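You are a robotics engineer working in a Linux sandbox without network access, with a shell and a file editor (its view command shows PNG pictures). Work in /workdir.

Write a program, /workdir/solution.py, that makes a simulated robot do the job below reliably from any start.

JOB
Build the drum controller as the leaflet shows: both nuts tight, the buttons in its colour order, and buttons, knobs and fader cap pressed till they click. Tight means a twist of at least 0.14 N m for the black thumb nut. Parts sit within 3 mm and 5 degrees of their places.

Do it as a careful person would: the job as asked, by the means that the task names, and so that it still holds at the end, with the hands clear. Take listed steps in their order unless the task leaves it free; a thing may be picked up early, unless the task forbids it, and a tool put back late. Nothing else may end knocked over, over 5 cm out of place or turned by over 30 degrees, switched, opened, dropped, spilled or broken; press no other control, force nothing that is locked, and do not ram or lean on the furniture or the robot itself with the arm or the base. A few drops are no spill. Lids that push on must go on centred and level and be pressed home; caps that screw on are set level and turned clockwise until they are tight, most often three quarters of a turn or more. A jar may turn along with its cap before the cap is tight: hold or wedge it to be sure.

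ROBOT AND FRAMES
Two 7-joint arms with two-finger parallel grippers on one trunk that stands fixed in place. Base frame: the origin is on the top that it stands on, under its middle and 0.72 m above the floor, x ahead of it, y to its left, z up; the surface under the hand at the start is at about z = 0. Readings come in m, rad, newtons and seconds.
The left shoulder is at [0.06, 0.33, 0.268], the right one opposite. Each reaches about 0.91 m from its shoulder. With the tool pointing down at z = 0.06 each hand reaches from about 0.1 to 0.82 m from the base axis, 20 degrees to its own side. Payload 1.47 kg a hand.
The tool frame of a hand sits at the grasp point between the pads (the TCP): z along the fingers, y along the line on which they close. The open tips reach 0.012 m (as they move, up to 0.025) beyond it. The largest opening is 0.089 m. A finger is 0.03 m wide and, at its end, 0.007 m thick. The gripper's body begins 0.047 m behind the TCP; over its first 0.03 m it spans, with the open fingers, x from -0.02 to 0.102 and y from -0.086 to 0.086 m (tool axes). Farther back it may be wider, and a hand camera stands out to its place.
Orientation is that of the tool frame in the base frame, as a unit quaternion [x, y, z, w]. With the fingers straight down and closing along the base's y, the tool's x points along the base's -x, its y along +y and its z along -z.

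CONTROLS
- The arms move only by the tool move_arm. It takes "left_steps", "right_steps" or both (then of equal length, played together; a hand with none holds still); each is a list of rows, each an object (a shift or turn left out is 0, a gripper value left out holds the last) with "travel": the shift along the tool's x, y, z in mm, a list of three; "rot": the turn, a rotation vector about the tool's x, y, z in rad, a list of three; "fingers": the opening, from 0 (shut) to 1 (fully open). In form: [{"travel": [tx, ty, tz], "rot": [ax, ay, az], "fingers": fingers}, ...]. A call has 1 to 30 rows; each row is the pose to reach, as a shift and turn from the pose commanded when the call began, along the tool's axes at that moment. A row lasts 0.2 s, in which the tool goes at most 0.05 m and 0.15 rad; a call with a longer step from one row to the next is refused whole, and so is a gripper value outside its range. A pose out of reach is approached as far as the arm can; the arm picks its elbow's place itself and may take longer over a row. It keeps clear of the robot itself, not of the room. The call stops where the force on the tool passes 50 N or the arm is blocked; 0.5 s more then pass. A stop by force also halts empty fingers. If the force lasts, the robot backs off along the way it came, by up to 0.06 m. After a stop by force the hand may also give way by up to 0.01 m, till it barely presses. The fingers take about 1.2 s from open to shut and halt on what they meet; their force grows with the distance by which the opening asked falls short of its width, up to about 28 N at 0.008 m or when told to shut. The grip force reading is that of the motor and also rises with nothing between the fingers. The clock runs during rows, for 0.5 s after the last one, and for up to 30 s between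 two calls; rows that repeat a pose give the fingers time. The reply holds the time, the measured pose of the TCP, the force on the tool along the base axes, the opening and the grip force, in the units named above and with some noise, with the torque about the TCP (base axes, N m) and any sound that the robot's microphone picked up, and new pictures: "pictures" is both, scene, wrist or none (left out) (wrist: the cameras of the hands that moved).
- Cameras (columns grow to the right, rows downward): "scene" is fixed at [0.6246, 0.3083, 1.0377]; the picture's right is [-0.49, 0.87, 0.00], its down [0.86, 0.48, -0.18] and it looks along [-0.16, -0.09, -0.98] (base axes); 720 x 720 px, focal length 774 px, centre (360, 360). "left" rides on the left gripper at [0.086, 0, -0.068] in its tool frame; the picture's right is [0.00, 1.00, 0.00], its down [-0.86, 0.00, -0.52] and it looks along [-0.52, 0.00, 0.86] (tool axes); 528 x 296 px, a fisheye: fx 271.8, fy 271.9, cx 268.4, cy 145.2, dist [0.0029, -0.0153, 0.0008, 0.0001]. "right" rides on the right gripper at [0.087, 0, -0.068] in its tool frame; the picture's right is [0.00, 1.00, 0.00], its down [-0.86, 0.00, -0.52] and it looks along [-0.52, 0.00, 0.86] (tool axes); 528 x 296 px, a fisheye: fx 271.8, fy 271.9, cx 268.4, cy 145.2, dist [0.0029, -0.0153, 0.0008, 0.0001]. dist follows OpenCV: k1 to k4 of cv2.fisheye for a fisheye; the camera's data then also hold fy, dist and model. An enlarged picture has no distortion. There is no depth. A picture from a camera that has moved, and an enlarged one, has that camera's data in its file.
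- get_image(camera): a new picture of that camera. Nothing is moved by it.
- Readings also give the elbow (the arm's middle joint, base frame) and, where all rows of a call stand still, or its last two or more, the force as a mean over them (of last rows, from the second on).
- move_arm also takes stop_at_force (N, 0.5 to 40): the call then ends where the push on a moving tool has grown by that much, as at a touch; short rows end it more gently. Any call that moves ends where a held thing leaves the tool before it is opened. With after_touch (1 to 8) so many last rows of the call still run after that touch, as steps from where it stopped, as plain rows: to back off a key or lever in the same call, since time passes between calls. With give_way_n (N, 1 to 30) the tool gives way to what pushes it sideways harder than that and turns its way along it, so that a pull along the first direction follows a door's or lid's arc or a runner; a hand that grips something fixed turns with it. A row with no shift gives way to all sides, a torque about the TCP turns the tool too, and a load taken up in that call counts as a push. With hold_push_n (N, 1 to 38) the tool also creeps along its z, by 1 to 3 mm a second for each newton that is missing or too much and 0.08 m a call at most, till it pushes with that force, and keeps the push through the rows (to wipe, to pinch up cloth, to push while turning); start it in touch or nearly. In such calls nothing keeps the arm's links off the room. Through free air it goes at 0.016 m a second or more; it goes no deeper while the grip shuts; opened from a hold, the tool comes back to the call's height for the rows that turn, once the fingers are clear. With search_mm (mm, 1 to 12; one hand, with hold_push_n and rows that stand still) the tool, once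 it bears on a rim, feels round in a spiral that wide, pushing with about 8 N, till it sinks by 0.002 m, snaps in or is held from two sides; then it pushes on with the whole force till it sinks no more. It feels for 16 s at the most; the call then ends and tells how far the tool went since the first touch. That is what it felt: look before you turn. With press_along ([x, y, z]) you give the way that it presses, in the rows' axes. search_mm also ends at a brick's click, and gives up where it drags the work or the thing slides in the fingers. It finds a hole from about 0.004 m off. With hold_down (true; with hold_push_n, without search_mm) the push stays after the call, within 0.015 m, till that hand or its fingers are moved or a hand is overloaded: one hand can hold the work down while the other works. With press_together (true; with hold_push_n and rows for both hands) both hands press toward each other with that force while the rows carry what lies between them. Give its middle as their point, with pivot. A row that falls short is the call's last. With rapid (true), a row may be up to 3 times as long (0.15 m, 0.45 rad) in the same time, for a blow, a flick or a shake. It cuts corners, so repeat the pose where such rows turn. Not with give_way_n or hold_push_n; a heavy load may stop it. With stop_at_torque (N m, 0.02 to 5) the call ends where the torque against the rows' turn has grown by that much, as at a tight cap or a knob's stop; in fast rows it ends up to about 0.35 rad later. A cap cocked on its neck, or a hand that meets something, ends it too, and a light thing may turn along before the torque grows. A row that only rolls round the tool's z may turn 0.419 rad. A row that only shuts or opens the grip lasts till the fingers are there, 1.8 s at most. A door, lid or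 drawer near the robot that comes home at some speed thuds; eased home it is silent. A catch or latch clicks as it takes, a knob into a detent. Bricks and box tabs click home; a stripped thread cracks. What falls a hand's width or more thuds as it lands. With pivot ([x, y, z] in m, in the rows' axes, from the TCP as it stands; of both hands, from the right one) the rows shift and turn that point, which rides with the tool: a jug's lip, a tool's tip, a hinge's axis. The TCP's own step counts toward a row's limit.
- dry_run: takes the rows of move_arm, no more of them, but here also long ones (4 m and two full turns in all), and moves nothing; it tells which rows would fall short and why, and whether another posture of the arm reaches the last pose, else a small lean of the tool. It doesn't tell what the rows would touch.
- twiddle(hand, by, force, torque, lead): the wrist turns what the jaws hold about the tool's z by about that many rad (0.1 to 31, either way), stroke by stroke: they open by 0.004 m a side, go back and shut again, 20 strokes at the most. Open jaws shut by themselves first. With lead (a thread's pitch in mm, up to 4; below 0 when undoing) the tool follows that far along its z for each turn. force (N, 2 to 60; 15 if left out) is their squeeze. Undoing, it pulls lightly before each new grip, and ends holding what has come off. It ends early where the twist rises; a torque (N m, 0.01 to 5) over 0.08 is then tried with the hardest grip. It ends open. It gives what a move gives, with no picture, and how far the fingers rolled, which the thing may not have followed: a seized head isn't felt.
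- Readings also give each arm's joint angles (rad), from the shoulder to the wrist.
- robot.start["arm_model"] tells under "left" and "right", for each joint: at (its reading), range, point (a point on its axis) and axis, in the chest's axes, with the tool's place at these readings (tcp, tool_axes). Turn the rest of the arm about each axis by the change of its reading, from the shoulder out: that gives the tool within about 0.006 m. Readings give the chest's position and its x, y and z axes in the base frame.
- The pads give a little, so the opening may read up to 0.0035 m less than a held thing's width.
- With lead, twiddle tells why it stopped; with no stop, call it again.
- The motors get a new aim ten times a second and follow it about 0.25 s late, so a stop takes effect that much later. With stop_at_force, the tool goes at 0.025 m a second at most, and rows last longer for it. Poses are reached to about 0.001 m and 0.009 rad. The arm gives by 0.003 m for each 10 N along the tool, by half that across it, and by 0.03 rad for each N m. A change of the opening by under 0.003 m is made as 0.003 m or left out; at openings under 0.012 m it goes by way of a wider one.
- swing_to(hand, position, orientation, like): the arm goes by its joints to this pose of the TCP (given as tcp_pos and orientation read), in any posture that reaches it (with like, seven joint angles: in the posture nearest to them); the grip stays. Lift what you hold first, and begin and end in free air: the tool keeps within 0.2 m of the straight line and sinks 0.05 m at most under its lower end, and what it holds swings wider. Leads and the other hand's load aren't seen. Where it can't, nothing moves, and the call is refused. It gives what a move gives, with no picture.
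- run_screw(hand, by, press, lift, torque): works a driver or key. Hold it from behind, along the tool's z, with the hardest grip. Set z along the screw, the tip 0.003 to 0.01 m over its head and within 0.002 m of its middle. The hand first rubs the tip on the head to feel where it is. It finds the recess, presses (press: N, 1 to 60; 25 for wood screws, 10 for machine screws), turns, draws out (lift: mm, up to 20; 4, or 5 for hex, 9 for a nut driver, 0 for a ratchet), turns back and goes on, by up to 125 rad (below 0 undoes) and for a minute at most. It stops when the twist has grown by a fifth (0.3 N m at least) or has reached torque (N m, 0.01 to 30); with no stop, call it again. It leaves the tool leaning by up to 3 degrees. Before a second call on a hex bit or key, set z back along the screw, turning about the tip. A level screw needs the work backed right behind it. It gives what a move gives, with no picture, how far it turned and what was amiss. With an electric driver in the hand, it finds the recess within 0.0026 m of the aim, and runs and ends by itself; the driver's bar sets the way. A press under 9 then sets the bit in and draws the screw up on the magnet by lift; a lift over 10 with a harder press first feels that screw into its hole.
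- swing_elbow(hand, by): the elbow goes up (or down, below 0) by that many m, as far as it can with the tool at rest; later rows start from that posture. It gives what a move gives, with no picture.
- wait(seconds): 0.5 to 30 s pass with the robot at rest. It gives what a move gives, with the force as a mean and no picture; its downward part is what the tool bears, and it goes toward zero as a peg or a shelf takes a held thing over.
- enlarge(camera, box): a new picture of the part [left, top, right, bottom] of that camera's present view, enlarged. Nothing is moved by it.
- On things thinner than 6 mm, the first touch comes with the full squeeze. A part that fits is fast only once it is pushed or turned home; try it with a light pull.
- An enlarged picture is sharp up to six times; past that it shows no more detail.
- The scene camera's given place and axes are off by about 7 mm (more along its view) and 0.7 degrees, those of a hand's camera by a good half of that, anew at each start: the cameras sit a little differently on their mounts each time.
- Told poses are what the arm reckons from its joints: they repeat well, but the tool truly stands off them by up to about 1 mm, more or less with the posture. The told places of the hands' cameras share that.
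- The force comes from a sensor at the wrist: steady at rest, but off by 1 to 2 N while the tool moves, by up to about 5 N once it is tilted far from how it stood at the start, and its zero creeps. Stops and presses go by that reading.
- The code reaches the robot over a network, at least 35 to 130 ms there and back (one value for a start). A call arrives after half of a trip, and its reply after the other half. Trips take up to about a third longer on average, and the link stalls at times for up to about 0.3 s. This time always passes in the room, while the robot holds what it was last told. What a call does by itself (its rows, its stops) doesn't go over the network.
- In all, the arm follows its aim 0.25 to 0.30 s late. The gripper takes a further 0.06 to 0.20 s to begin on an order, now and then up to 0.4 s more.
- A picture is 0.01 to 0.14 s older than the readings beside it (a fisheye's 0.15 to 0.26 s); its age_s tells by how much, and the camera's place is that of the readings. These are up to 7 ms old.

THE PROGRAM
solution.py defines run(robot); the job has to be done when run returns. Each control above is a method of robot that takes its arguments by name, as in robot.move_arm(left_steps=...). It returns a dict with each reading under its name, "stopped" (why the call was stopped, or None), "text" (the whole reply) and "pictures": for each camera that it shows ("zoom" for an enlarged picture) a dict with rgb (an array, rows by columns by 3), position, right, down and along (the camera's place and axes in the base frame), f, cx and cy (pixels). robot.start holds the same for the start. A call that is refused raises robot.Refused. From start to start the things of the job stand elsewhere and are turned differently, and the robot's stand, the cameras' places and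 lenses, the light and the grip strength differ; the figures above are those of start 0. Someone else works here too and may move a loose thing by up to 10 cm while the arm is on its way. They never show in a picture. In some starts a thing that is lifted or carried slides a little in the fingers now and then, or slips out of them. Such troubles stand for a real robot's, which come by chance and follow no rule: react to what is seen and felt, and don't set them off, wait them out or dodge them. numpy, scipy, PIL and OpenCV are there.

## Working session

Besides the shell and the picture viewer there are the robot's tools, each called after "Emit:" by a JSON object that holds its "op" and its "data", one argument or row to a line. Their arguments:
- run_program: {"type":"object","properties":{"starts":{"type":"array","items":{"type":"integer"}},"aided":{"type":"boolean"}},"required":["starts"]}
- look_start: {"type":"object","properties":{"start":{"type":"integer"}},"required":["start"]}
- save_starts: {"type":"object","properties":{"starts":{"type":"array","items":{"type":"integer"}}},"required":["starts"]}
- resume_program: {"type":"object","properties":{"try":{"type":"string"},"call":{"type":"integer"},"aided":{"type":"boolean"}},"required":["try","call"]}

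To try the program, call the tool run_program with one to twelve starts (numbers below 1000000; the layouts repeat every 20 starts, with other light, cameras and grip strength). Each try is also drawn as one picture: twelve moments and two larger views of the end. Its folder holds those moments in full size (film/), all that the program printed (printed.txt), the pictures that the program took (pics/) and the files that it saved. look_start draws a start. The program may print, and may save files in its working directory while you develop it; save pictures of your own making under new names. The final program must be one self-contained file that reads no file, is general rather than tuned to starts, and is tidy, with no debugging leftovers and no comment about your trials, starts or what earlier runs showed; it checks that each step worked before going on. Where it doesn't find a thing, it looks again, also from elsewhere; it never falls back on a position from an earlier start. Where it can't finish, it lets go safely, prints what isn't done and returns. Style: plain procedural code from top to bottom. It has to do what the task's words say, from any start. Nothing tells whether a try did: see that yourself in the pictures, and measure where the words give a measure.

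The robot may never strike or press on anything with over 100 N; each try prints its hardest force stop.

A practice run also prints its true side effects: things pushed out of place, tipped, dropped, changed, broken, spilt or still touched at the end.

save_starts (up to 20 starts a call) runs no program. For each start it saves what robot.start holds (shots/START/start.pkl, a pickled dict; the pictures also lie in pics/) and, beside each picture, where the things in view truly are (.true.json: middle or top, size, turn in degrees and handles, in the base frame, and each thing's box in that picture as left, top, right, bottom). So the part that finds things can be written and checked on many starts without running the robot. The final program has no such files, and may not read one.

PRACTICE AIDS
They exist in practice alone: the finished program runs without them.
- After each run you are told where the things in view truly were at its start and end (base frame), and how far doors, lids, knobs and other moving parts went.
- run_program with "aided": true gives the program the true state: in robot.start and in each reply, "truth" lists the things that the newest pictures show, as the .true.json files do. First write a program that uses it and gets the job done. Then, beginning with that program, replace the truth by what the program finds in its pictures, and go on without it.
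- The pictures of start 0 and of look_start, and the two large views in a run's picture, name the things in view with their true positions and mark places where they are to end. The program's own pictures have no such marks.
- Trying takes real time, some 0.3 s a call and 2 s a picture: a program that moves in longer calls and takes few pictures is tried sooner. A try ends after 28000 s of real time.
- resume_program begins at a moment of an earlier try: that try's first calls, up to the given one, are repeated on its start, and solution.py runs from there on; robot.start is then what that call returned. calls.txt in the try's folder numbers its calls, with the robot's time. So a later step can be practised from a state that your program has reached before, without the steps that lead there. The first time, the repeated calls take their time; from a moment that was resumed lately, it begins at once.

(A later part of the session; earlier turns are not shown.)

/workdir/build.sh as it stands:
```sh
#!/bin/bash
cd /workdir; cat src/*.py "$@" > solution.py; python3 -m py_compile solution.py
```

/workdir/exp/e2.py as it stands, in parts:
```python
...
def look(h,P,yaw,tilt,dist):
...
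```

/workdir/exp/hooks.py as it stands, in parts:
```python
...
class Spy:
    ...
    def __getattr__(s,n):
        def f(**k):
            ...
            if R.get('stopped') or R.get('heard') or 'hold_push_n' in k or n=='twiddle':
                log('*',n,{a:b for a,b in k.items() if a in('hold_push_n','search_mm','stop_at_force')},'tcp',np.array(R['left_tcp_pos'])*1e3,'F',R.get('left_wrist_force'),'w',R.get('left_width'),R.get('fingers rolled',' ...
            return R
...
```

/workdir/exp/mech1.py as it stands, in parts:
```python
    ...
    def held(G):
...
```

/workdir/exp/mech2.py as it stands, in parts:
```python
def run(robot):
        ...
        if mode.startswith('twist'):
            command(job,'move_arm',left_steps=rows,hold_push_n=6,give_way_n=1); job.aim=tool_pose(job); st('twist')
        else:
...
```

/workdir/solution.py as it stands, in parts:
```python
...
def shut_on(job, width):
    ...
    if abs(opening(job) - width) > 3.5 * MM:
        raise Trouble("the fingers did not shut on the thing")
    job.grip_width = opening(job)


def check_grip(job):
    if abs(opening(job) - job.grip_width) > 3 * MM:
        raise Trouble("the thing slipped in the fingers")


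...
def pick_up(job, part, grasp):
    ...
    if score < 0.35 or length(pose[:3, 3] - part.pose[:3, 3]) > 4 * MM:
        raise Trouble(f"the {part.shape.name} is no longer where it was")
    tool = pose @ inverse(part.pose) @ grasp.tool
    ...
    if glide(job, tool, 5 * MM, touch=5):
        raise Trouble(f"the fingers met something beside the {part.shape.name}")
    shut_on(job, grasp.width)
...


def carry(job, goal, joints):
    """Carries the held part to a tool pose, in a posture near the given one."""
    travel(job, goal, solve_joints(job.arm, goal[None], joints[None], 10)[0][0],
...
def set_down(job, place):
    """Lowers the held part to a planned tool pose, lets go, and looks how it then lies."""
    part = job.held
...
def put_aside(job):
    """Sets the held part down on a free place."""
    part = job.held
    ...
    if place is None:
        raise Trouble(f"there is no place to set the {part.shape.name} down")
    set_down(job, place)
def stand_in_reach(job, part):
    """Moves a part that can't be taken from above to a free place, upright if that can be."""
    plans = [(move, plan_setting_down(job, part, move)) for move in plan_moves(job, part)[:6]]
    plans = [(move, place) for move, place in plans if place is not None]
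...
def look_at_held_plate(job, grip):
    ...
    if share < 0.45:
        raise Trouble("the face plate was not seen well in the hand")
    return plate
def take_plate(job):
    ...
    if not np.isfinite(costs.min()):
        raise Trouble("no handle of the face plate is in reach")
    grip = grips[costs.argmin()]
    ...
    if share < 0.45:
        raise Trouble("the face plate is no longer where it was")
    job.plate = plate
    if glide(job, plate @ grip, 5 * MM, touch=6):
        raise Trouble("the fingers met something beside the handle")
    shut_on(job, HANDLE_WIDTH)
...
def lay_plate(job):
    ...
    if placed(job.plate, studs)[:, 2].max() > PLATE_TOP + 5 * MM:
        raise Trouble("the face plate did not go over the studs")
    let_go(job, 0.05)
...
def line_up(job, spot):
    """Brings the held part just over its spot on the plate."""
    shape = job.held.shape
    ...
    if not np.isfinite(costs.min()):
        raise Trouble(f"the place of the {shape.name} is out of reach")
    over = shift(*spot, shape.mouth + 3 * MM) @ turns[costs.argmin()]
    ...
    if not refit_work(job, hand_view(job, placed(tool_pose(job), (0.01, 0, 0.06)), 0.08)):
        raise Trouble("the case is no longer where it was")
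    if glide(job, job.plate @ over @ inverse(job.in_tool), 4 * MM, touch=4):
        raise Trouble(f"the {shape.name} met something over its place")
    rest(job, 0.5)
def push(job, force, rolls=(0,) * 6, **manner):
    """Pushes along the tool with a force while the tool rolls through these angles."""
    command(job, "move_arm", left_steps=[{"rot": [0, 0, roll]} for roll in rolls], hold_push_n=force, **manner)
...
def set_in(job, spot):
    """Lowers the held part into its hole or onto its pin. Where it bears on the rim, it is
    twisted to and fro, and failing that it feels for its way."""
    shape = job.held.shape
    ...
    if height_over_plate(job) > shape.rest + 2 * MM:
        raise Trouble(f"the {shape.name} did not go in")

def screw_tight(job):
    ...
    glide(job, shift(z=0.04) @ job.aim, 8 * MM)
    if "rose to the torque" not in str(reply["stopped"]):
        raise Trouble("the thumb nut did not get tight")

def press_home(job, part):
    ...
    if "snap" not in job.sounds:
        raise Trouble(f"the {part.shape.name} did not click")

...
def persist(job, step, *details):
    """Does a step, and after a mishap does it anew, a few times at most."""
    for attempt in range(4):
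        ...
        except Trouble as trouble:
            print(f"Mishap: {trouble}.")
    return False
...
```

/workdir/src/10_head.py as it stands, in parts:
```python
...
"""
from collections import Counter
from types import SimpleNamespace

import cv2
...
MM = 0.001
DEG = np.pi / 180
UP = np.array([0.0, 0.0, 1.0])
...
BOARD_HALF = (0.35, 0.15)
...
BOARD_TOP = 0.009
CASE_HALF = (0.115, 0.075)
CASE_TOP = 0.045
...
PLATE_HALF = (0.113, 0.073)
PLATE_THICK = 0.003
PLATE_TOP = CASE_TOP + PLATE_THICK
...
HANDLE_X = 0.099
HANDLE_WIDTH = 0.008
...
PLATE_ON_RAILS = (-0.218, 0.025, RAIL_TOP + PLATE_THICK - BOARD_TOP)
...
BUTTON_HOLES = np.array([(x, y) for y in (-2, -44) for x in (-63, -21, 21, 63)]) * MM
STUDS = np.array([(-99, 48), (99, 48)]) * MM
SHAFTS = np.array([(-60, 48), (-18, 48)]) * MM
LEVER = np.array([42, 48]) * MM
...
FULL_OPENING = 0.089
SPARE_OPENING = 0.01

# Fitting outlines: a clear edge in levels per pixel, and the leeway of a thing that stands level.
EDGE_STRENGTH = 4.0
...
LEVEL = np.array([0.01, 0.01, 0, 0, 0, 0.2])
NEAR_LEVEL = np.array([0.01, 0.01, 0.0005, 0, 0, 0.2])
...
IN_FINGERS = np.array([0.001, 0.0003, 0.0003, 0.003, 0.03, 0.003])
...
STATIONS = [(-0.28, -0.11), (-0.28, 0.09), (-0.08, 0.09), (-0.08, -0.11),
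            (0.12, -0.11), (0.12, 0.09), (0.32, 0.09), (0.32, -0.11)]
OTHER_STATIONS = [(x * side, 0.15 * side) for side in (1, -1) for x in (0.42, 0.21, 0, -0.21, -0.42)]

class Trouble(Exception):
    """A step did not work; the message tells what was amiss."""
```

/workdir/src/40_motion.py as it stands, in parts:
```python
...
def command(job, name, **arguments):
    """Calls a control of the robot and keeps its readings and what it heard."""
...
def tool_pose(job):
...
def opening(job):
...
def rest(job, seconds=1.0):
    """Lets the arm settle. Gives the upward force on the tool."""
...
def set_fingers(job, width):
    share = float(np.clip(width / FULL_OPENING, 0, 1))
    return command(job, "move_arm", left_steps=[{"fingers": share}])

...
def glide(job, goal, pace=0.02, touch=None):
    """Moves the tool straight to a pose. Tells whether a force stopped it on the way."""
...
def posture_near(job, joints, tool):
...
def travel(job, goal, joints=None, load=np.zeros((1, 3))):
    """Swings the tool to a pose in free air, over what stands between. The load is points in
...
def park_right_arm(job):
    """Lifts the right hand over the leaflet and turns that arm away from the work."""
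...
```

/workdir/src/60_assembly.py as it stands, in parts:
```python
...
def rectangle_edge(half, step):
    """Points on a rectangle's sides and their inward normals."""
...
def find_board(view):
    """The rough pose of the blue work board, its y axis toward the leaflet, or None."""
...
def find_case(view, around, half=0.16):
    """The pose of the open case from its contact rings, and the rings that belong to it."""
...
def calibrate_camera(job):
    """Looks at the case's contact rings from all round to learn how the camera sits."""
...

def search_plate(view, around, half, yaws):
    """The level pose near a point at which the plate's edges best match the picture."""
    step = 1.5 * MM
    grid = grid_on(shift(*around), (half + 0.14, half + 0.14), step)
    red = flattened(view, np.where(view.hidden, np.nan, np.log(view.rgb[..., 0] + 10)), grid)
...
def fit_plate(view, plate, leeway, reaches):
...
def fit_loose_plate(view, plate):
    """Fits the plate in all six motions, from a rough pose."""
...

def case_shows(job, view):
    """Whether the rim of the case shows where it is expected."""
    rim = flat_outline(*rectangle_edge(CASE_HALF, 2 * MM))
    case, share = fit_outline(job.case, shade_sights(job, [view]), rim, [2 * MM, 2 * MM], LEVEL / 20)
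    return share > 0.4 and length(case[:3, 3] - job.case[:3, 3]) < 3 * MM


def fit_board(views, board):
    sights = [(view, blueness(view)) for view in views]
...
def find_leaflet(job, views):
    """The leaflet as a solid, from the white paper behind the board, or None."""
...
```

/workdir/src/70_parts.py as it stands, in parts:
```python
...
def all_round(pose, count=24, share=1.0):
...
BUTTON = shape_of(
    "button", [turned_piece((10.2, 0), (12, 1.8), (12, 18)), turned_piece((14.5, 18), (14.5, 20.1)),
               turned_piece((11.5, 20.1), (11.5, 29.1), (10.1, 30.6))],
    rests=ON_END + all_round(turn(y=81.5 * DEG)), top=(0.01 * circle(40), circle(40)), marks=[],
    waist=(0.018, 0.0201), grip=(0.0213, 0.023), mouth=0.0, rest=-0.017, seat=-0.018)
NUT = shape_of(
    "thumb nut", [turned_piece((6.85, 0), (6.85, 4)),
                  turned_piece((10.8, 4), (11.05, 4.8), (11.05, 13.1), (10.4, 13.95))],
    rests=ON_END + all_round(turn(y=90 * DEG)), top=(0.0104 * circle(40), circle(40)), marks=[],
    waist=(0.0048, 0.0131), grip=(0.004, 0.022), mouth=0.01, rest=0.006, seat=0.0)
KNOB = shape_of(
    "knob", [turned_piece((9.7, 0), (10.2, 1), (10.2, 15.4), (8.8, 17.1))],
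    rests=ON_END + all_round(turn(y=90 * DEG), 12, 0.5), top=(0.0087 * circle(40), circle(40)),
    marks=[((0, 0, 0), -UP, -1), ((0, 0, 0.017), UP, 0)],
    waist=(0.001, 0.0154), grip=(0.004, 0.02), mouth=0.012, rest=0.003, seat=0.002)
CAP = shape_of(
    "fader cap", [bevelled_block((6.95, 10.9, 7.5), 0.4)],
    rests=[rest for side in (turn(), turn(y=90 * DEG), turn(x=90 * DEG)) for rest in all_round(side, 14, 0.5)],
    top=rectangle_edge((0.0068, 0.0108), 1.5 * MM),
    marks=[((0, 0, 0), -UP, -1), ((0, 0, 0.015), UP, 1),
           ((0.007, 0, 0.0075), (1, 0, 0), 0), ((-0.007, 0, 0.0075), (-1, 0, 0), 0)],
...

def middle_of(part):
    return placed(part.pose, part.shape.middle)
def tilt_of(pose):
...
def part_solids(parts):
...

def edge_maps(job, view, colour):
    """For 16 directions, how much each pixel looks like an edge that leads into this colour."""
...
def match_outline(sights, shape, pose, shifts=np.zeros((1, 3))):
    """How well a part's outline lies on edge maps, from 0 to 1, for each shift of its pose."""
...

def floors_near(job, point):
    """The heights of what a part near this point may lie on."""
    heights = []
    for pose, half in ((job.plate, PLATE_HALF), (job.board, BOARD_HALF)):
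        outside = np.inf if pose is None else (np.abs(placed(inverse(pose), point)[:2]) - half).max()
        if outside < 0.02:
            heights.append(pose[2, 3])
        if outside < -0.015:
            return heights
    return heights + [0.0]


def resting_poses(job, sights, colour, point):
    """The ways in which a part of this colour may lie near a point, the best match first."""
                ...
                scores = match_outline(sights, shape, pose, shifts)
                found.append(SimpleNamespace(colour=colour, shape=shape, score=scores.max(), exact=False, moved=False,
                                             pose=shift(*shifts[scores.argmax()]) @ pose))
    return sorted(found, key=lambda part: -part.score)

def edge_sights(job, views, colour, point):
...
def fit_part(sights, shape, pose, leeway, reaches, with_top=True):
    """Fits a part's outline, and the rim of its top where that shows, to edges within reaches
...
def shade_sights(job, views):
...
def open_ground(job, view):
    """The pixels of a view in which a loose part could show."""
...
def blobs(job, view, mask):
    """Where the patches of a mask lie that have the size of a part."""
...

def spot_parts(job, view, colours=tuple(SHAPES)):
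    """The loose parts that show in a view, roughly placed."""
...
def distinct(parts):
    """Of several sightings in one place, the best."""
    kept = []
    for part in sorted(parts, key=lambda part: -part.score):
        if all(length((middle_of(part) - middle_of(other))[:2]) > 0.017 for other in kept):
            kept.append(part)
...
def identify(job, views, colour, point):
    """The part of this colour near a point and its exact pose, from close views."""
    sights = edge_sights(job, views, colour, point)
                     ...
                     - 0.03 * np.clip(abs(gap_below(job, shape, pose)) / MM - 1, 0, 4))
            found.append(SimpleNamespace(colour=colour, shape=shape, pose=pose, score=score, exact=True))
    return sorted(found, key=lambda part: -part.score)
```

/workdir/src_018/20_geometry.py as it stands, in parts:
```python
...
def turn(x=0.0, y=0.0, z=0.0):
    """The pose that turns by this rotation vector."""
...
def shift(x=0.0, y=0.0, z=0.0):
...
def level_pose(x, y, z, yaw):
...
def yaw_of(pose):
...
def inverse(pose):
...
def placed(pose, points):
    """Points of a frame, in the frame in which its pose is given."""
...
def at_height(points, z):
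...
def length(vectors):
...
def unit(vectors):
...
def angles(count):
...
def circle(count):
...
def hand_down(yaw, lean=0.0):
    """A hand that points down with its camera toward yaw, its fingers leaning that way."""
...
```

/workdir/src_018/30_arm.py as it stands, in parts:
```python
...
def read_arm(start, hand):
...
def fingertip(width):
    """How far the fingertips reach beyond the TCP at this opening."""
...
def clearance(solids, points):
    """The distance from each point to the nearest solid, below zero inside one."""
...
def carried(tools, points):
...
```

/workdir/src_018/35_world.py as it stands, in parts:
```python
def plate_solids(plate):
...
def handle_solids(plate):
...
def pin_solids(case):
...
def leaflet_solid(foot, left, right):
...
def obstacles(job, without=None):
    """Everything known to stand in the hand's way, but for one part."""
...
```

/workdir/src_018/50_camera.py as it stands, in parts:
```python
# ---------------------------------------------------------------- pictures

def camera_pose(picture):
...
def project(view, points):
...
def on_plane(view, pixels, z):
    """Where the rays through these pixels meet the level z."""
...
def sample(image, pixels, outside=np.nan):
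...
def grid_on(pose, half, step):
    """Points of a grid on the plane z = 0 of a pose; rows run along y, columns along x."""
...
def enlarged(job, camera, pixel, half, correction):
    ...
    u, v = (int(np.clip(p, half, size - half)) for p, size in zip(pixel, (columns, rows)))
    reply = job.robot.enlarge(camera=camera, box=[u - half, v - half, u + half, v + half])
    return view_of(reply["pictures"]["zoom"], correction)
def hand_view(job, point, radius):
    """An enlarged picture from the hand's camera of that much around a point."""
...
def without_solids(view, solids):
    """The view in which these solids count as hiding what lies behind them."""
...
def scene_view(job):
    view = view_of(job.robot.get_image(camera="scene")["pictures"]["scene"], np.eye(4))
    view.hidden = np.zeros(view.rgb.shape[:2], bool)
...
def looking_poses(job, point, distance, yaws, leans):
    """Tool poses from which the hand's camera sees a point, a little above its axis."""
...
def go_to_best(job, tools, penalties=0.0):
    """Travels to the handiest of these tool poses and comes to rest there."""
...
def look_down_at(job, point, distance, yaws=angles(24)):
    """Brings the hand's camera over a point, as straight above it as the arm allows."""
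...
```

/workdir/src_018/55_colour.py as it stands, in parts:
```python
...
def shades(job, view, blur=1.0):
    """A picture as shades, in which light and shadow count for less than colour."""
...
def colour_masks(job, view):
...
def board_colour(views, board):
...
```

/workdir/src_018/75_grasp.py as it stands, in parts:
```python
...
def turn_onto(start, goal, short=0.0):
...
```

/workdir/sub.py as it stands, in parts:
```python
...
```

View /workdir/pics/a.png

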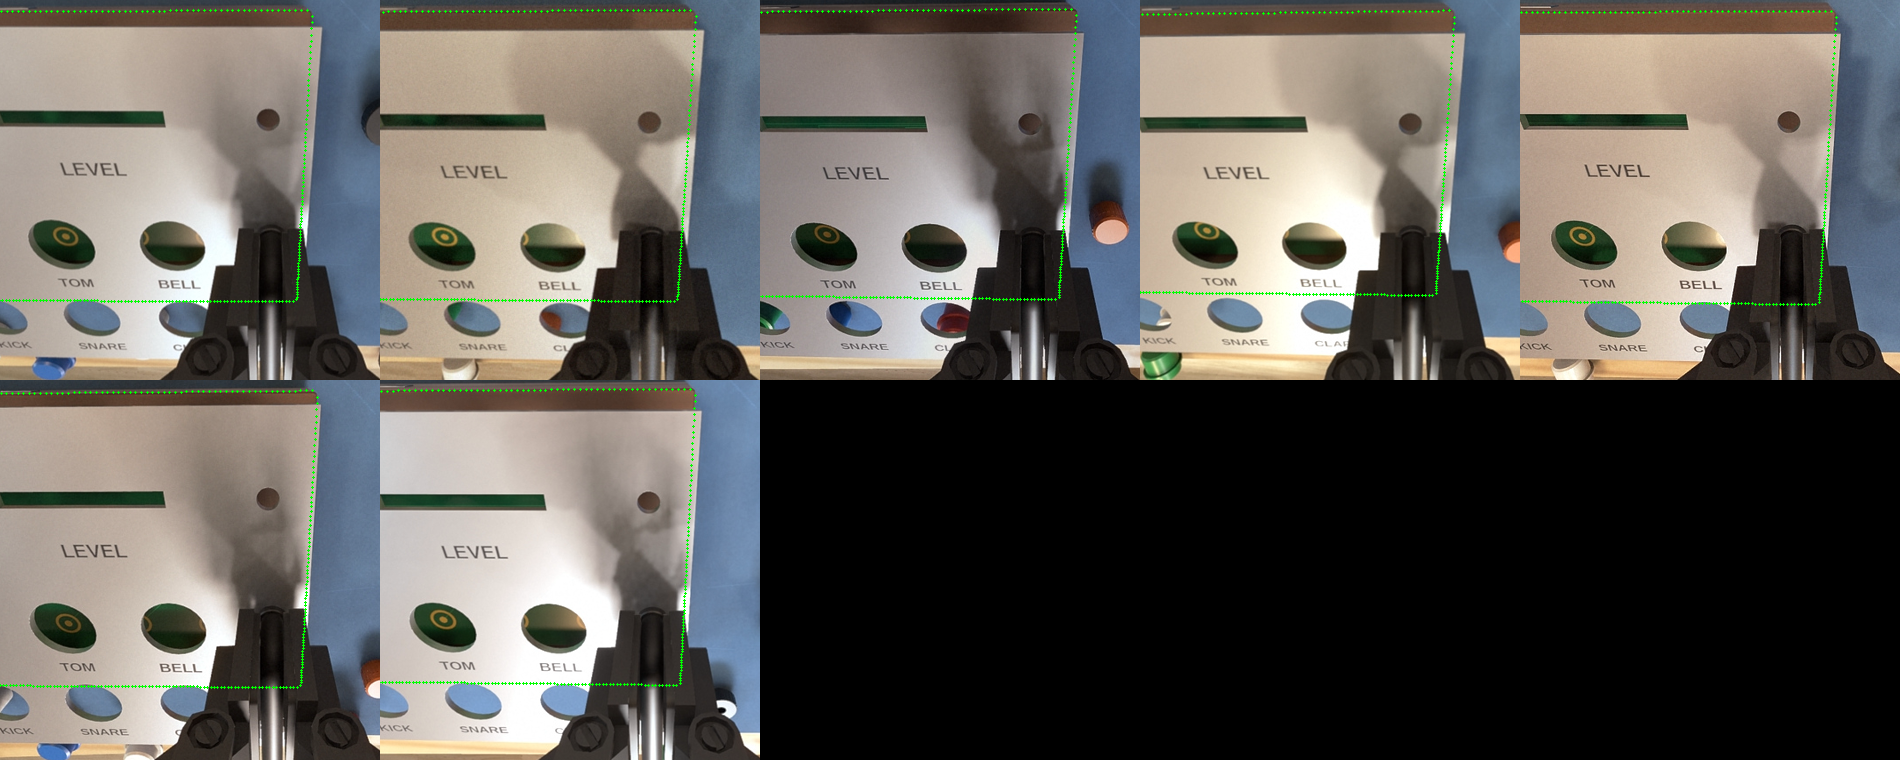

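```bash
cd /workdir && cat > /tmp/e.py <<'E'
import sys; sys.path.insert(0,'/workdir')
from sub import *
redef('60','case_shows','''
def case_shows(job, view):
    """Whether the wooden rim of the case shows where it is expected."""
    rim = at_height(rectangle_edge(np.subtract(CASE_HALF, 4 * MM), 2 * MM)[0], 0)
    redness = np.where(view.hidden, np.nan, view.rgb[..., 0] - view.rgb[..., 1:].max(2))
    redness = sample(redness, project(view, placed(job.case, rim))[:, None])
    return np.sum(redness > -3) >= 3 * np.sum(redness <= -3)
''')
sub('50','job.robot.enlarge(camera=camera, box','command(job, "enlarge", camera=camera, box')
sub('50','job.robot.get_image(camera="scene")','command(job, "get_image", camera="scene")')
redef('70','edge_maps','''
def plate_masks(job, view):
    """The pixels of a view that show the laid face plate, and those that show its large holes."""
    if not job.laid:
        return False, False
    pixels = np.indices(view.hidden.shape).T
    points = placed(inverse(job.plate), on_plane(view, pixels, job.plate[2, 3]))[..., :2]
    return (np.all(np.abs(points) < PLATE_HALF, -1),
            length(points[..., None, :] - BUTTON_HOLES).min(-1) < 0.0122)


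def edge_maps(job, view, colour):
    """For 16 directions, how much each pixel looks like an edge that leads into this colour.
    White differs too little from the face plate, so there the edge alone counts."""
    image = shades(job, view, 0.6)
    mask = cv2.GaussianBlur(colour_masks(job, view)[colour].astype(np.float32), (0, 0), 1)
    (image_y, image_x), (mask_y, mask_x) = np.gradient(image, axis=(0, 1)), np.gradient(mask)
    on_plate, holes = plate_masks(job, view)
    hidden = ndimage.binary_dilation(view.hidden | holes & (colour == "black"), iterations=2)
    edge_share = np.where(on_plate & (colour == "white"), 0.5 + 0.5 * (mask > 0.3), 0.5)
    maps = []
    for x, y in circle(16):
        edge = length(x * image_x + y * image_y) - length(y * image_x - x * image_y)
        entry = x * mask_x + y * mask_y - np.abs(y * mask_x - x * mask_y)
        both = edge_share * np.clip(edge / 0.04, 0, 1) + (1 - edge_share) * np.clip(entry / 0.2, 0, 1)
        maps.append(cv2.GaussianBlur(np.where(hidden, 0.3, both), (0, 0), 0.8))
    return np.array(maps)
''')
redef('70','floors_near','''
def floors_near(job, point):
    """The heights of what a part near this point may lie on: the pins and the fitted parts, the
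    plate, the board or the table."""
    heights = []
    for pose, half, steps in ((job.plate, PLATE_HALF, (0, 0.006, 0.012)), (job.board, BOARD_HALF, (0,))):
        outside = np.inf if pose is None else (np.abs(placed(inverse(pose), point)[:2]) - half).max()
        if outside < 0.02:
            heights += [pose[2, 3] + step for step in steps if step == 0 or outside < 0]
        if outside < -0.015:
            return heights
    return heights + [0.0]
''')
sub('70','''def middle_of(part):''','''def part_of(colour, shape, pose, score=1.0, exact=False):
    """A part as it was seen. The score tells how well it matched the pictures, and exact whether
    its pose is known well enough to take it."""
    return SimpleNamespace(colour=colour, shape=shape, pose=pose, score=score, exact=exact, moved=False)


def middle_of(part):''')
sub('70','''                found.append(SimpleNamespace(colour=colour, shape=shape, score=scores.max(), exact=False, moved=False,
                                             pose=shift(*shifts[scores.argmax()]) @ pose))
''','''                found.append(part_of(colour, shape, shift(*shifts[scores.argmax()]) @ pose, scores.max()))
''')
sub('70','''            found.append(SimpleNamespace(colour=colour, shape=shape, pose=pose, score=score, exact=True))
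    return sorted(found, key=lambda part: -part.score)''','''            found.append((score, shape, pose))
    return max(found, key=lambda entry: entry[0])''')
sub('70','''    """The part of this colour near a point and its exact pose, from close views."""''','''    """The score, shape and exact pose of the part of this colour near a point, from close views."""''')
redef('70','spot_parts','''
def spot_parts(job, view):
    """The loose parts that show in a view, roughly placed."""
    masks, ground = colour_masks(job, view), open_ground(job, view)
    found = [resting_poses(job, edge_sights(job, [view], colour, point), colour, point)[0]
             for colour in SHAPES for point in blobs(job, view, masks[colour] & ground)]
    return [part for part in found if part.score > 0.25]


def spot_on_plate(job, view, colour):
    """The likeliest places of a part that has fallen on the face plate."""
    points = grid_on(job.plate @ shift(z=0.012), np.subtract(PLATE_HALF, 0.01), 0.02).reshape(-1, 3)
    view = without_solids(view, part_solids(job.fitted) + handle_solids(job.plate))
    return distinct([resting_poses(job, edge_sights(job, [view], colour, point), colour, point)[0]
                     for point in points])[:3]


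def seen_at(job, view, colour, shape, spot):
    """A part as it would sit at a spot of the plate, scored by how well it shows there."""
    poses = [job.plate @ shift(*spot, foot) for foot in np.arange(shape.seat, shape.rest + MM / 2, MM)]
    sights = edge_sights(job, [view], colour, placed(poses[0], UP * shape.height))
    pose = max(poses, key=lambda pose: match_outline(sights, shape, pose)[0])
    top = placed(pose, at_height([0.6 * shape.top[0], 0.8 * shape.top[0]], shape.height))
    mask = colour_masks(job, view)[colour].astype(np.float32)
    return part_of(colour, shape, pose, sample(mask, project(view, top), 0).mean(), exact=True)
''')
sub('70','key=lambda part: -part.score):\n        if all(','key=lambda part: -part.score - part.exact):\n        if all(')
E
python3 /tmp/e.py; cat > src/80_stock.py <<'E'


# ---------------------------------------------------------------- taking stock

def locate_board(job):
    """Finds the board in the fixed camera's picture, with the arm elsewhere if need be."""
    for bearing in (None, 45 * DEG, -20 * DEG):
        if bearing is not None:
            travel(job, shift(*job.arm.point[0, :2]) @ turn(z=bearing) @ shift(0.3, 0, 0.42) @ hand_down(0))
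        job.board = find_board(scene_view(job))
        if job.board is not None:
            job.leaflet = leaflet_solid(job.board @ shift(0, 0.16, -BOARD_TOP), -0.45, 0.35)
            return
    raise Trouble("the work board was not found")


def survey(job, stations, distance=0.3):
    """Yields views from high over these places on the board, and the points looked at."""
    for point in placed(job.board, at_height(stations, 0)):
        try:
            look_down_at(job, point, distance)
        except Trouble:
            continue
        yield hand_view(job, point, 0.53 * distance), point


def locate_case(job):
    """Finds the case by its contact rings and calibrates the camera on them."""
    for view, point in survey(job, MIDDLE_STATIONS, 0.33):
        case = find_case(view, point)[0]
        if case is not None:
            job.case = case
            calibrate_camera(job)
            return
    raise Trouble("the case was not found")


def locate_plate(job, expected):
    """Finds the face plate near where it is expected, or wherever else it has come to lie."""
    stations = [placed(inverse(job.board), expected[:3, 3])[:2], *MIDDLE_STATIONS]
    for view, point in survey(job, stations, 0.32):
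        starts = [search_plate(view, (*point[:2], z), angles(240)) for z in (0.014, 0.026, 0.046, 0.062)]
        plate, share = max((fit_loose_plate(view, start) for start in starts), key=lambda fit: fit[1])
        if share > 0.6:
            job.plate = plate
            return
    raise Trouble("the face plate was not found")


def move_work(job, plate):
    """Notes that the laid plate, and with it the case and what is fitted, stands at this pose."""
    for part in job.fitted:
        part.pose = plate @ inverse(job.plate) @ part.pose
    job.plate, job.case = plate, plate @ shift(z=-PLATE_THICK)


def refit_work(job, view, guess):
    """Corrects the pose of the laid plate from a view. Tells whether it showed near the guess."""
    before = job.plate
    move_work(job, level_pose(*guess[:2, 3], PLATE_TOP, yaw_of(guess)))
    parts = job.fitted + [job.held] * (job.held is not None)
    view = without_solids(view, part_solids(parts) + pin_solids(job.case))
    plate, share = fit_plate(view, job.plate, NEAR_LEVEL, (3, 2, 2, 1, 0.7))
    move_work(job, plate if share > 0.55 else before)
    return share > 0.55


def look_at_work(job):
    """Finds the case with its plate again, also if it has been moved. Gives the view of it."""
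    stations = [placed(inverse(job.board), job.plate[:3, 3])[:2], *MIDDLE_STATIONS]
    yaws = yaw_of(job.plate) + np.radians(np.arange(-87, 88, 1.5))
    for view, point in survey(job, stations):
        if (refit_work(job, view, job.plate)
                or refit_work(job, view, search_plate(view, (*point[:2], PLATE_TOP), yaws))):
            return view
    raise Trouble("the face plate was not seen on the case")


def look_closely(job, part, earlier):
    """A close view of a part: the first from above, further ones from well apart."""
    point = middle_of(part)
    tools = looking_poses(job, point, 0.17, angles(18), np.radians([40, 25, 10, -5, -20, -35]))
    sides = unit(carried(tools, job.mount[None, :3, 3])[:, 0] - point)
    lines = point + sides[:, None] * np.linspace(0.015, 0.1, 12)[:, None]
    penalties = 6 * shortfall(clearance(obstacles(job, part), lines).min(1), 0.012)
    if earlier:
        before = unit(np.array([view.pose[:3, 3] for view in earlier]) - point)
        penalties += 8 * shortfall(np.arccos(np.clip(sides @ before.T, -1, 1)).min(1), 50 * DEG) - sides[:, 2]
        if len(earlier) > 1:
            penalties -= 3 * np.abs(sides @ part.pose[:3, 2])
    else:
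        penalties -= 4 * sides[:, 2]
    go_to_best(job, tools, penalties)
    return without_solids(hand_view(job, point, 0.04), part_solids(job.fitted))


def inspect(job, part):
    """Learns from close by what a part is and how it lies, or strikes it off the list."""
    views = []
    try:
        while len(views) < (2 if tilt_of(part.pose) < DEG else 3):
            views.append(look_closely(job, part, views))
            if len(views) > 1:
                part.score, part.shape, part.pose = identify(job, views, part.colour, middle_of(part))
    except Trouble:
        part.score = 0
    part.exact = part.score > 0.42
    job.parts = distinct([other for other in job.parts if other is not part or part.exact])


def missing_colours(job):
    """The colours of which parts are not accounted for."""
    counts = Counter((place.colour, place.shape.name) for place in PLACES)
    counts -= Counter((part.colour, part.shape.name) for part in job.parts + job.fitted if part.exact)
    return sorted({colour for colour, _ in counts})


def follow_up(job, sightings):
    """Inspects sightings, the clear ones first, for as long as parts of their colour are missing."""
    job.parts = distinct(job.parts + sightings)
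    for part in sorted(job.parts, key=lambda part: (-min(part.score, 0.5), middle_of(part) @ job.board[:3, 0])):
        if not part.exact and part.colour in missing_colours(job):
            inspect(job, part)
    job.parts = [part for part in job.parts if part.exact]


def take_stock(job, views):
    """Lists the loose parts. Those that are known and still there need no close look."""
    sightings = [part for view in views for part in spot_parts(job, view)]
    for part in job.parts:
        part.exact = any(sighting.colour == part.colour and length(middle_of(sighting) - middle_of(part)) < 4 * MM
                         for sighting in sightings)
    follow_up(job, sightings)


def search_parts(job):
    """Takes stock anew. What is missing is sought at the free places of the face plate, then all
    over the plate, then around the board."""
    set_fingers(job, FULL_OPENING)
    take_stock(job, [view for view, _ in survey(job, STATIONS)])
    if job.laid and missing_colours(job):
        view = look_at_work(job)
        sitting = [seen_at(job, view, colour, place.shape, place.spot) for colour in missing_colours(job)
                   for place in PLACES[len(job.fitted):] if place.shape in SHAPES[colour]]
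        job.parts += [part for part in sitting if part.score > 0.7]
        for colour in missing_colours(job):
            follow_up(job, spot_on_plate(job, view, colour))
    if missing_colours(job):
        follow_up(job, [part for view, _ in survey(job, OUTER_STATIONS) for part in spot_parts(job, view)])


def look_around(job):
    """Finds the board, the case, the leaflet, the face plate and the loose parts."""
    park_right_arm(job)
    locate_board(job)
    locate_case(job)
    views = [view for view, _ in survey(job, STATIONS)]
    if len(views) < 4:
        raise Trouble("too little of the work board is in reach")
    job.board_rgb = board_colour(views, job.board)
    job.board = fit_board(views, job.board)[0]
    job.leaflet = find_leaflet(job, views) or job.leaflet
    locate_plate(job, job.board @ shift(*PLATE_ON_RAILS))
    take_stock(job, views)
E
cat > src/82_handling.py <<'E'


# ---------------------------------------------------------------- taking and moving parts

def shut_on(job, width):
    set_fingers(job, 0)
    if abs(opening(job) - width) > 3.5 * MM:
        raise Trouble("the fingers did not shut on the thing")
    job.grip_width = opening(job)


def check_grip(job):
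    if abs(opening(job) - job.grip_width) > 3 * MM:
        raise Trouble("the thing slipped in the fingers")


def lifted(tool, height):
    """The tool moved as nearly upward as lets its jaws pass by what stands between them."""
    return shift(*height * unit(UP - tool[:3, 1] * tool[2, 1])) @ tool


def held_pose(job):
    return tool_pose(job) @ job.in_tool


def look_in_hand(job):
    """Measures how the held part sits between the fingers. Gives how far it has slid."""
    part, before = job.held, job.in_tool
    view = hand_view(job, placed(held_pose(job), part.shape.middle), 0.035)
    view.pose = job.mount @ job.correction
    job.in_tool = fit_part(shade_sights(job, [view]), part.shape, before, IN_FINGERS, (2, 1.5, 1, 0.7))
    part.pose = held_pose(job)
    return length(placed(job.in_tool, part.shape.corners) - placed(before, part.shape.corners)).max()


def take_hold(job, part, grasp):
    """Shuts the fingers on a part with a planned grasp, after a last look from just above it."""
    above = lifted(grasp.tool, 0.035)
    set_fingers(job, grasp.width + SPARE_OPENING)
    travel(job, above, posture_near(job, grasp.joints, above))
    job.tare = rest(job)
    view = hand_view(job, middle_of(part), 0.04)
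    leeway = LEVEL * [1, 1, 0, 0, 0, part.shape is CAP and tilt_of(part.pose) < DEG]
    pose = fit_part(shade_sights(job, [view]), part.shape, part.pose, leeway, (2, 1.5, 1, 0.7))
    score = match_outline(edge_sights(job, [view], part.colour, middle_of(part)), part.shape, pose)[0]
    if score < 0.33 or length(pose[:3, 3] - part.pose[:3, 3]) > 4 * MM:
        part.exact = False
        raise Trouble(f"the {part.shape.name} is no longer where it was")
    tool = pose @ inverse(part.pose) @ grasp.tool
    part.pose, part.exact = pose, False
    if glide(job, tool, 5 * MM, touch=5):
        raise Trouble(f"the fingers met something beside the {part.shape.name}")
    shut_on(job, grasp.width)
    off_middle = (inverse(tool_pose(job)) @ tool)[1, 3]
    job.held, job.in_tool = part, shift(y=-off_middle) @ inverse(tool_pose(job)) @ pose
    job.parts = [other for other in job.parts if other is not part]
    look_in_hand(job)


def comes_free(job):
    """Lifts the held part, unless a first light pull shows that it is fast."""
    start = job.aim
    glide(job, lifted(start, 3 * MM), 1.5 * MM)
    if job.tare - rest(job, 0.5) > 1.5:
        glide(job, start, MM)
        return False
    glide(job, lifted(start, 0.035), 8 * MM)
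    check_grip(job)
    return True


def carry(job, goal, joints):
    """Carries the held part to a tool pose, in a posture near the given one."""
    travel(job, goal, posture_near(job, joints, goal), placed(job.in_tool, job.held.shape.corners[::3]))
    job.tare = rest(job)
    check_grip(job)


def let_go(job, height=0.04):
    """Opens the fingers a little and draws them up. A part that they held is loose again."""
    if job.held is not None:
        job.held.pose = held_pose(job)
        job.parts.append(job.held)
    job.held = job.plate_grip = None
    set_fingers(job, opening(job) + SPARE_OPENING)
    glide(job, lifted(job.aim, height), 8 * MM)


def set_down(job, place):
    """Lowers the held part to a planned tool pose, lets go, and looks how it then lies."""
    part = job.held
    carry(job, shift(z=0.03) @ place.tool, place.joints)
    if not glide(job, shift(z=6 * MM) @ place.tool, 5 * MM, touch=4):
        glide(job, place.tool, MM, touch=3)
    part.moved = True
    let_go(job)
    inspect(job, part)


def put_aside(job):
    """Sets the held part down on a free place."""
    part = job.held
    part.pose = held_pose(job)
    righting = turn_onto(part.pose[:3, 2], UP) if tilt_of(part.pose) < 25 * DEG else np.eye(4)
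    move = SimpleNamespace(tool=tool_pose(job), width=opening(job), righting=righting)
    for move.drop in (0, 3 * MM, 6 * MM):
        place = plan_setting_down(job, part, move)
        if place is not None:
            set_down(job, place)
            return
    raise Trouble(f"there is no place to set the {part.shape.name} down")


def stand_in_reach(job, wanted):
    """Moves a part that can't be taken from above to a free place, upright if that can be.
    Where no grasp reaches it, a neighbour is moved out of the way."""
    for part in sorted(job.parts, key=lambda part: length(middle_of(part) - middle_of(wanted)))[:3]:
        plans = [(move, plan_setting_down(job, part, move)) for move in plan_moves(job, part)[:6]]
        plans = [(move, place) for move, place in plans if place is not None]
        if plans:
            move, place = min(plans, key=lambda plan: plan[0].cost + plan[1].cost)
            take_hold(job, part, move)
            if not comes_free(job):
                raise Trouble(f"the {part.shape.name} is stuck")
            set_down(job, place)
            return
    raise Trouble(f"no grasp reaches the {wanted.shape.name}")


def choose_part(job, place):
    """The nearest loose part that belongs at a place. Looks again while any part is missing."""
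    if missing_colours(job):
        search_parts(job)
    parts = [part for part in job.parts if part.colour == place.colour and part.shape is place.shape]
    if not parts:
        raise Trouble(f"no {place.colour} {place.shape.name} was found")
    return min(parts, key=lambda part: distance_to_spot(job, part, place.spot))


def distance_to_spot(job, part, spot):
    return length(placed(inverse(job.plate), part.pose[:3, 3])[:2] - spot)


def fetch(job, place):
    """Ends with the fingers shut from above on an upright part for this place."""
    for _ in range(6):
        part = choose_part(job, place)
        grasp = plan_grasp(job, part)
        if grasp is not None:
            take_hold(job, part, grasp)
            return
        stand_in_reach(job, part)
    raise Trouble(f"the {place.shape.name} would not stand upright")
E
cat > src/85_steps.py <<'E'


# ---------------------------------------------------------------- the face plate

def look_at_held_plate(job):
    """Measures how the plate hangs in the hand. Gives its pose and the view of it."""
    rest(job)
    check_grip(job)
    tool = tool_pose(job)
    plate = tool @ inverse(job.plate_grip)
    view = hand_view(job, placed(tool, (0.02, 0, 0.03)) + 0.3 * (plate - tool)[:3, 3], 0.07)
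    plate, share = fit_loose_plate(view, plate)
    if share < 0.5:
        raise Trouble("the face plate was not seen well in the hand")
    job.plate_grip = inverse(plate) @ tool
    return plate, without_solids(view, plate_solids(plate))


def take_plate(job):
    """Lifts the plate by a handle, near its balance line."""
    grips = np.array([shift(x, -0.003, 0.005) @ hand_down(yaw) @ shift(z=-fingertip(HANDLE_WIDTH))
                      for x in (HANDLE_X, -HANDLE_X) for yaw in (np.pi / 2, -np.pi / 2)])
    joints, costs = rate_tools(job, job.plate @ shift(z=0.04) @ grips, 0.03, None)
    costs += rate_tools(job, job.case @ shift(z=0.04) @ grips, 0.03, None)[1] + [0, 1, 0, 1]
    if not np.isfinite(costs.min()):
        raise Trouble("no handle of the face plate is in reach")
    grip = grips[costs.argmin()]
    set_fingers(job, 0.03)
    travel(job, job.plate @ shift(z=0.04) @ grip, joints[costs.argmin()])
    rest(job)
    view = hand_view(job, placed(job.plate, grip[:3, 3] * [0.7, 0, 0]), 0.08)
    plate, share = fit_loose_plate(view, job.plate)
    if share < 0.5 or length((plate @ grip - job.plate @ grip)[:3, 3]) > 8 * MM:
        raise Trouble("the face plate is no longer where it was")
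    job.plate = plate
    if glide(job, plate @ grip, 5 * MM, touch=6):
        raise Trouble("the fingers met something beside the handle")
    shut_on(job, HANDLE_WIDTH)
    job.plate, job.plate_grip = None, grip
    glide(job, level_pose(*plate[:2, 3], CASE_TOP + 0.042, yaw_of(plate)) @ grip, 8 * MM)
    look_at_held_plate(job)


def carry_plate(job, over):
    """Carries the plate, level, to a height that clears the pins, over a pose."""
    corners = at_height(rectangle_edge(PLATE_HALF, 0.01)[0], -PLATE_THICK)
    goal = level_pose(*over[:2, 3], CASE_TOP + 0.042, yaw_of(over)) @ job.plate_grip
    travel(job, goal, load=placed(inverse(job.plate_grip), corners))


def put_plate_back(job):
    rails = job.board @ shift(*PLATE_ON_RAILS)
    glide(job, shift(z=0.025) @ job.aim, 5 * MM)
    carry_plate(job, rails)
    glide(job, rails @ job.plate_grip, 3 * MM, touch=5)
    let_go(job, 0.05)


def stud_holes_off(plate, pose):
    """How far the stud holes are from where they would be with the plate at a pose."""
    return placed(plate, at_height(STUDS, 0)) - placed(pose, at_height(STUDS, 0))


def lower_plate(job):
    """Lines the held plate up over the pins and lowers it. Tells whether it went over them."""
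    hover = job.case @ shift(z=0.022)
    for _ in range(8):
        plate, view = look_at_held_plate(job)
        if plate[2, 3] > CASE_TOP + 0.03 and not case_shows(job, view):
            raise Trouble("the case is no longer where it was")
        if length(stud_holes_off(plate, hover) * [1, 1, 0.5]).max() < 0.5 * MM:
            break
        glide(job, hover @ inverse(plate) @ job.aim, 4 * MM, touch=6)
    glide(job, shift(z=-0.021) @ job.aim, 2 * MM, touch=6)
    plate, _ = look_at_held_plate(job)
    if length(stud_holes_off(plate, job.case @ shift(z=PLATE_THICK))).max() < 5 * MM:
        return True
    glide(job, shift(z=0.015) @ job.aim, 4 * MM)
    return False


def plate_is_seated(job):
    return length(stud_holes_off(job.plate, job.case @ shift(z=PLATE_THICK)) * [1, 1, 0.7]).max() < 3 * MM


def lay_plate(job):
    """Lays the face plate on the case, over its studs, shafts and lever."""
    if not plate_is_seated(job):
        take_plate(job)
        carry_plate(job, job.case)
        if not any(lower_plate(job) for _ in range(3)):
            raise Trouble("the face plate did not go over the studs")
        job.plate = job.case @ shift(z=PLATE_THICK)
        let_go(job, 0.05)
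        locate_plate(job, job.case)
    if not plate_is_seated(job):
        raise Trouble("the face plate does not lie flat on the case")
    job.laid = True
    move_work(job, level_pose(*job.plate[:2, 3], PLATE_TOP, yaw_of(job.plate)))


# ---------------------------------------------------------------- fitting the small parts

def height_over_plate(job):
    return held_pose(job)[2, 3] - PLATE_TOP


def line_up(job, spot):
    """Brings the held part just over its spot on the plate."""
    shape = job.held.shape
    turns = np.array(all_round(np.eye(4), 2 if shape is CAP else 36))
    tools = job.plate @ shift(*spot, shape.seat + 2 * MM) @ turns @ inverse(job.in_tool)
    joints, costs = rate_tools(job, tools, opening(job) + SPARE_OPENING, None)
    costs += finger_cost(job, tools, opening(job), None)
    costs += 10 * length((carried(tools, np.array([[0.01, 0, 0]]))[:, 0] - job.plate[:3, 3])[:, :2])
    if not np.isfinite(costs.min()):
        raise Trouble(f"the place of the {shape.name} is out of reach")
    over = shift(*spot, shape.mouth + 3 * MM) @ turns[costs.argmin()]
    carry(job, shift(z=0.02) @ job.plate @ over @ inverse(job.in_tool), joints[costs.argmin()])
    if look_in_hand(job) > 1.5 * MM:
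        raise Trouble(f"the {shape.name} slid in the fingers")
    if not refit_work(job, hand_view(job, placed(tool_pose(job), (0.01, 0, 0.06)), 0.08), job.plate):
        raise Trouble("the case is no longer where it was")
    if glide(job, job.plate @ over @ inverse(job.in_tool), 4 * MM, touch=4):
        raise Trouble(f"the {shape.name} met something over its place")
    rest(job, 0.5)


def push(job, force, rolls=(0,) * 6, **manner):
    """Pushes along the tool with a force while the tool rolls through these angles."""
    command(job, "move_arm", left_steps=[{"rot": [0, 0, roll]} for roll in rolls], hold_push_n=force, **manner)
    job.aim = tool_pose(job)


def set_in(job, spot):
    """Lowers the held part into its hole or onto its pin. Where it bears on the rim, it is
    twisted to and fro, and failing that it feels for its way."""
    shape = job.held.shape
    line_up(job, spot)
    glide(job, shift(z=shape.seat - height_over_plate(job)) @ job.aim, 1.5 * MM, touch=3)
    check_grip(job)
    twist = (0.04 if shape is CAP else 0.22) * np.sin(np.r_[0, angles(14), 0])
    for force, manner in ((6, {"rolls": twist.tolist(), "give_way_n": 1}), (10, {"search_mm": 4})):
        if height_over_plate(job) > shape.rest + 2.2 * MM:
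            push(job, force, **manner)
            check_grip(job)
            push(job, 1)
    if height_over_plate(job) > shape.rest + 2.2 * MM:
        raise Trouble(f"the {shape.name} did not go in")


def screw_tight(job):
    """Turns the held nut until it takes well over the twist that counts as tight."""
    for _ in range(5):
        stopped = command(job, "twiddle", hand="left", by=31, torque=NUT_TORQUE, lead=1.0)["stopped"]
        job.aim = tool_pose(job)
        if stopped:
            break
    if "rose to the torque" not in str(stopped):
        raise Trouble("the thumb nut did not get tight")


def press_home(job, part):
    """Sets the shut fingers on a part's top, presses until it clicks unless it is a nut, and
    feels whether it then sits at its seat."""
    top = placed(part.pose, UP * part.shape.height) + UP * (PLATE_TOP - job.plate[2, 3])
    seated = shift(*top) @ hand_down(yaw_of(job.aim)) @ shift(z=-fingertip(0))
    set_fingers(job, 0)
    glide(job, shift(z=5 * MM) @ seated, 5 * MM, touch=4)
    push(job, 6, give_way_n=3)
    if part.shape is not NUT and job.aim[2, 3] < seated[2, 3] + 4 * MM:
        for force in (20, 30, 38, 38):
            if "snap" not in job.sounds:
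                push(job, force, give_way_n=3)
    push(job, 1, give_way_n=1)
    height = job.aim[2, 3] - seated[2, 3]
    glide(job, shift(z=0.035) @ seated, 8 * MM)
    if abs(height) > 2.5 * MM:
        raise Trouble(f"the {part.shape.name} is not down at its seat")
    if part.shape is not NUT and "snap" not in job.sounds:
        raise Trouble(f"the {part.shape.name} did not click")


def fit_small_part(job, place):
    """Fetches a part, sets it in unless it is already fast at its place, and fastens it."""
    fetch(job, place)
    part = job.held
    if comes_free(job):
        job.sounds = ""
        set_in(job, place.spot)
    elif distance_to_spot(job, part, place.spot) > 4 * MM:
        raise Trouble(f"the {part.shape.name} is stuck")
    if part.shape is NUT:
        screw_tight(job)
    let_go(job, 0.025)
    part.pose = job.plate @ shift(*place.spot, part.shape.seat)
    press_home(job, part)
    part.exact = True
    job.parts = [other for other in job.parts if other is not part]
    job.fitted.append(part)
E
cat > src/90_run.py <<'E'


# ---------------------------------------------------------------- the job

BUTTON_COLOURS = ("blue", "green", "green", "white", "red", "red", "yellow", "white")
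PLACES = [SimpleNamespace(shape=shape, colour=colour, spot=spot)
          for shape, colours, spots in ((NUT, ["black"] * 2, STUDS), (BUTTON, BUTTON_COLOURS, BUTTON_HOLES),
                                        (KNOB, ["orange"] * 2, SHAFTS), (CAP, ["black"], [LEVER]))
          for colour, spot in zip(colours, spots)]


def new_job(robot):
    job = SimpleNamespace(robot=robot, reading=robot.start, sounds="", arm=read_arm(robot.start, "left"),
                          correction=np.eye(4), board=None, leaflet=None, case=None, plate=None, laid=False,
                          parts=[], fitted=[], held=None, plate_grip=None)
    job.aim = tool_pose(job)
    job.mount = inverse(job.aim) @ camera_pose(robot.start["pictures"]["left"])
    return job


def free_hand(job):
    """Sets down what the hand still holds, opens it and draws it up."""
    rest(job)
    job.aim = tool_pose(job)
    gripping = opening(job) > 4 * MM and job.reading["left_finger_force"] > 5
    if gripping and job.plate_grip is not None:
        put_plate_back(job)
    elif gripping and job.held is not None and comes_free(job):
        look_at_work(job)
        put_aside(job)
    else:
        let_go(job)


def recover(job):
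    """After a mishap: frees the hand and looks anew where the case and the plate are."""
    free_hand(job)
    if job.laid:
        look_at_work(job)
    elif job.case is not None:
        locate_plate(job, tool_pose(job) if job.plate is None else job.plate)
        with suppress(Trouble):
            locate_case(job)
        for part in job.parts:
            part.exact = False


def check_result(job):
    """Looks whether every part shows at its place."""
    set_fingers(job, FULL_OPENING)
    view = look_at_work(job)
    for place in PLACES:
        if seen_at(job, view, place.colour, place.shape, place.spot).score < 0.4:
            raise Trouble(f"a {place.colour} {place.shape.name} does not show at its place")


def persist(job, step, *details):
    """Does a step, and after a mishap does it anew, a few times at most."""
    for attempt in range(8):
        try:
            if attempt > 0:
                recover(job)
            step(job, *details)
            return True
        except Trouble as trouble:
            print(f"Mishap: {trouble}.")
    return False


def give_up(job):
    """Lets go safely and lifts the hand clear of the work."""
    with suppress(Trouble):
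        free_hand(job)
    with suppress(Trouble):
        if job.held is not None or job.plate_grip is not None:
            glide(job, shift(z=0.03 - job.aim[2, 3]) @ job.aim, touch=4)
            let_go(job)
        glide(job, shift(z=max(0.2 - job.aim[2, 3], 0)) @ job.aim)


def run(robot):
    job = new_job(robot)
    steps = [("find the things", look_around), ("lay the face plate on the case", lay_plate)]
    steps += [(f"fit a {place.colour} {place.shape.name}", fit_small_part, place) for place in PLACES]
    steps += [("check the finished controller", check_result)]
    while steps and persist(job, *steps[0][1:]):
        steps.pop(0)
    if steps:
        give_up(job)
        print("Not done: " + "; ".join(step[0] for step in steps) + ".")
    else:
        print("The drum controller is built.")
E
cat > /tmp/e.py <<'E'
import sys; sys.path.insert(0,'/workdir')
from sub import *
sub('10','OTHER_STATIONS = [','MIDDLE_STATIONS = [(0.03, 0), (-0.1, 0), (0.15, 0), (-0.22, 0), (0.03, 0.08), (0.03, -0.08)]\nOUTER_STATIONS = [')
sub('10','from collections import Counter\n','from collections import Counter\nfrom contextlib import suppress\n')
sub('10','SPARE_OPENING = 0.01\n','SPARE_OPENING = 0.01\nNUT_TORQUE = 0.2\n')
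sub('60','def search_plate(view, around, half, yaws):','def search_plate(view, around, yaws):')
sub('60','(half + 0.14, half + 0.14)','(0.25, 0.25)')
sub('80','if place.shape in SHAPES[colour]]','if SHAPES[place.colour] == SHAPES[colour]]')
E
python3 /tmp/e.py; ./build.sh
```

```text
(no output)
```

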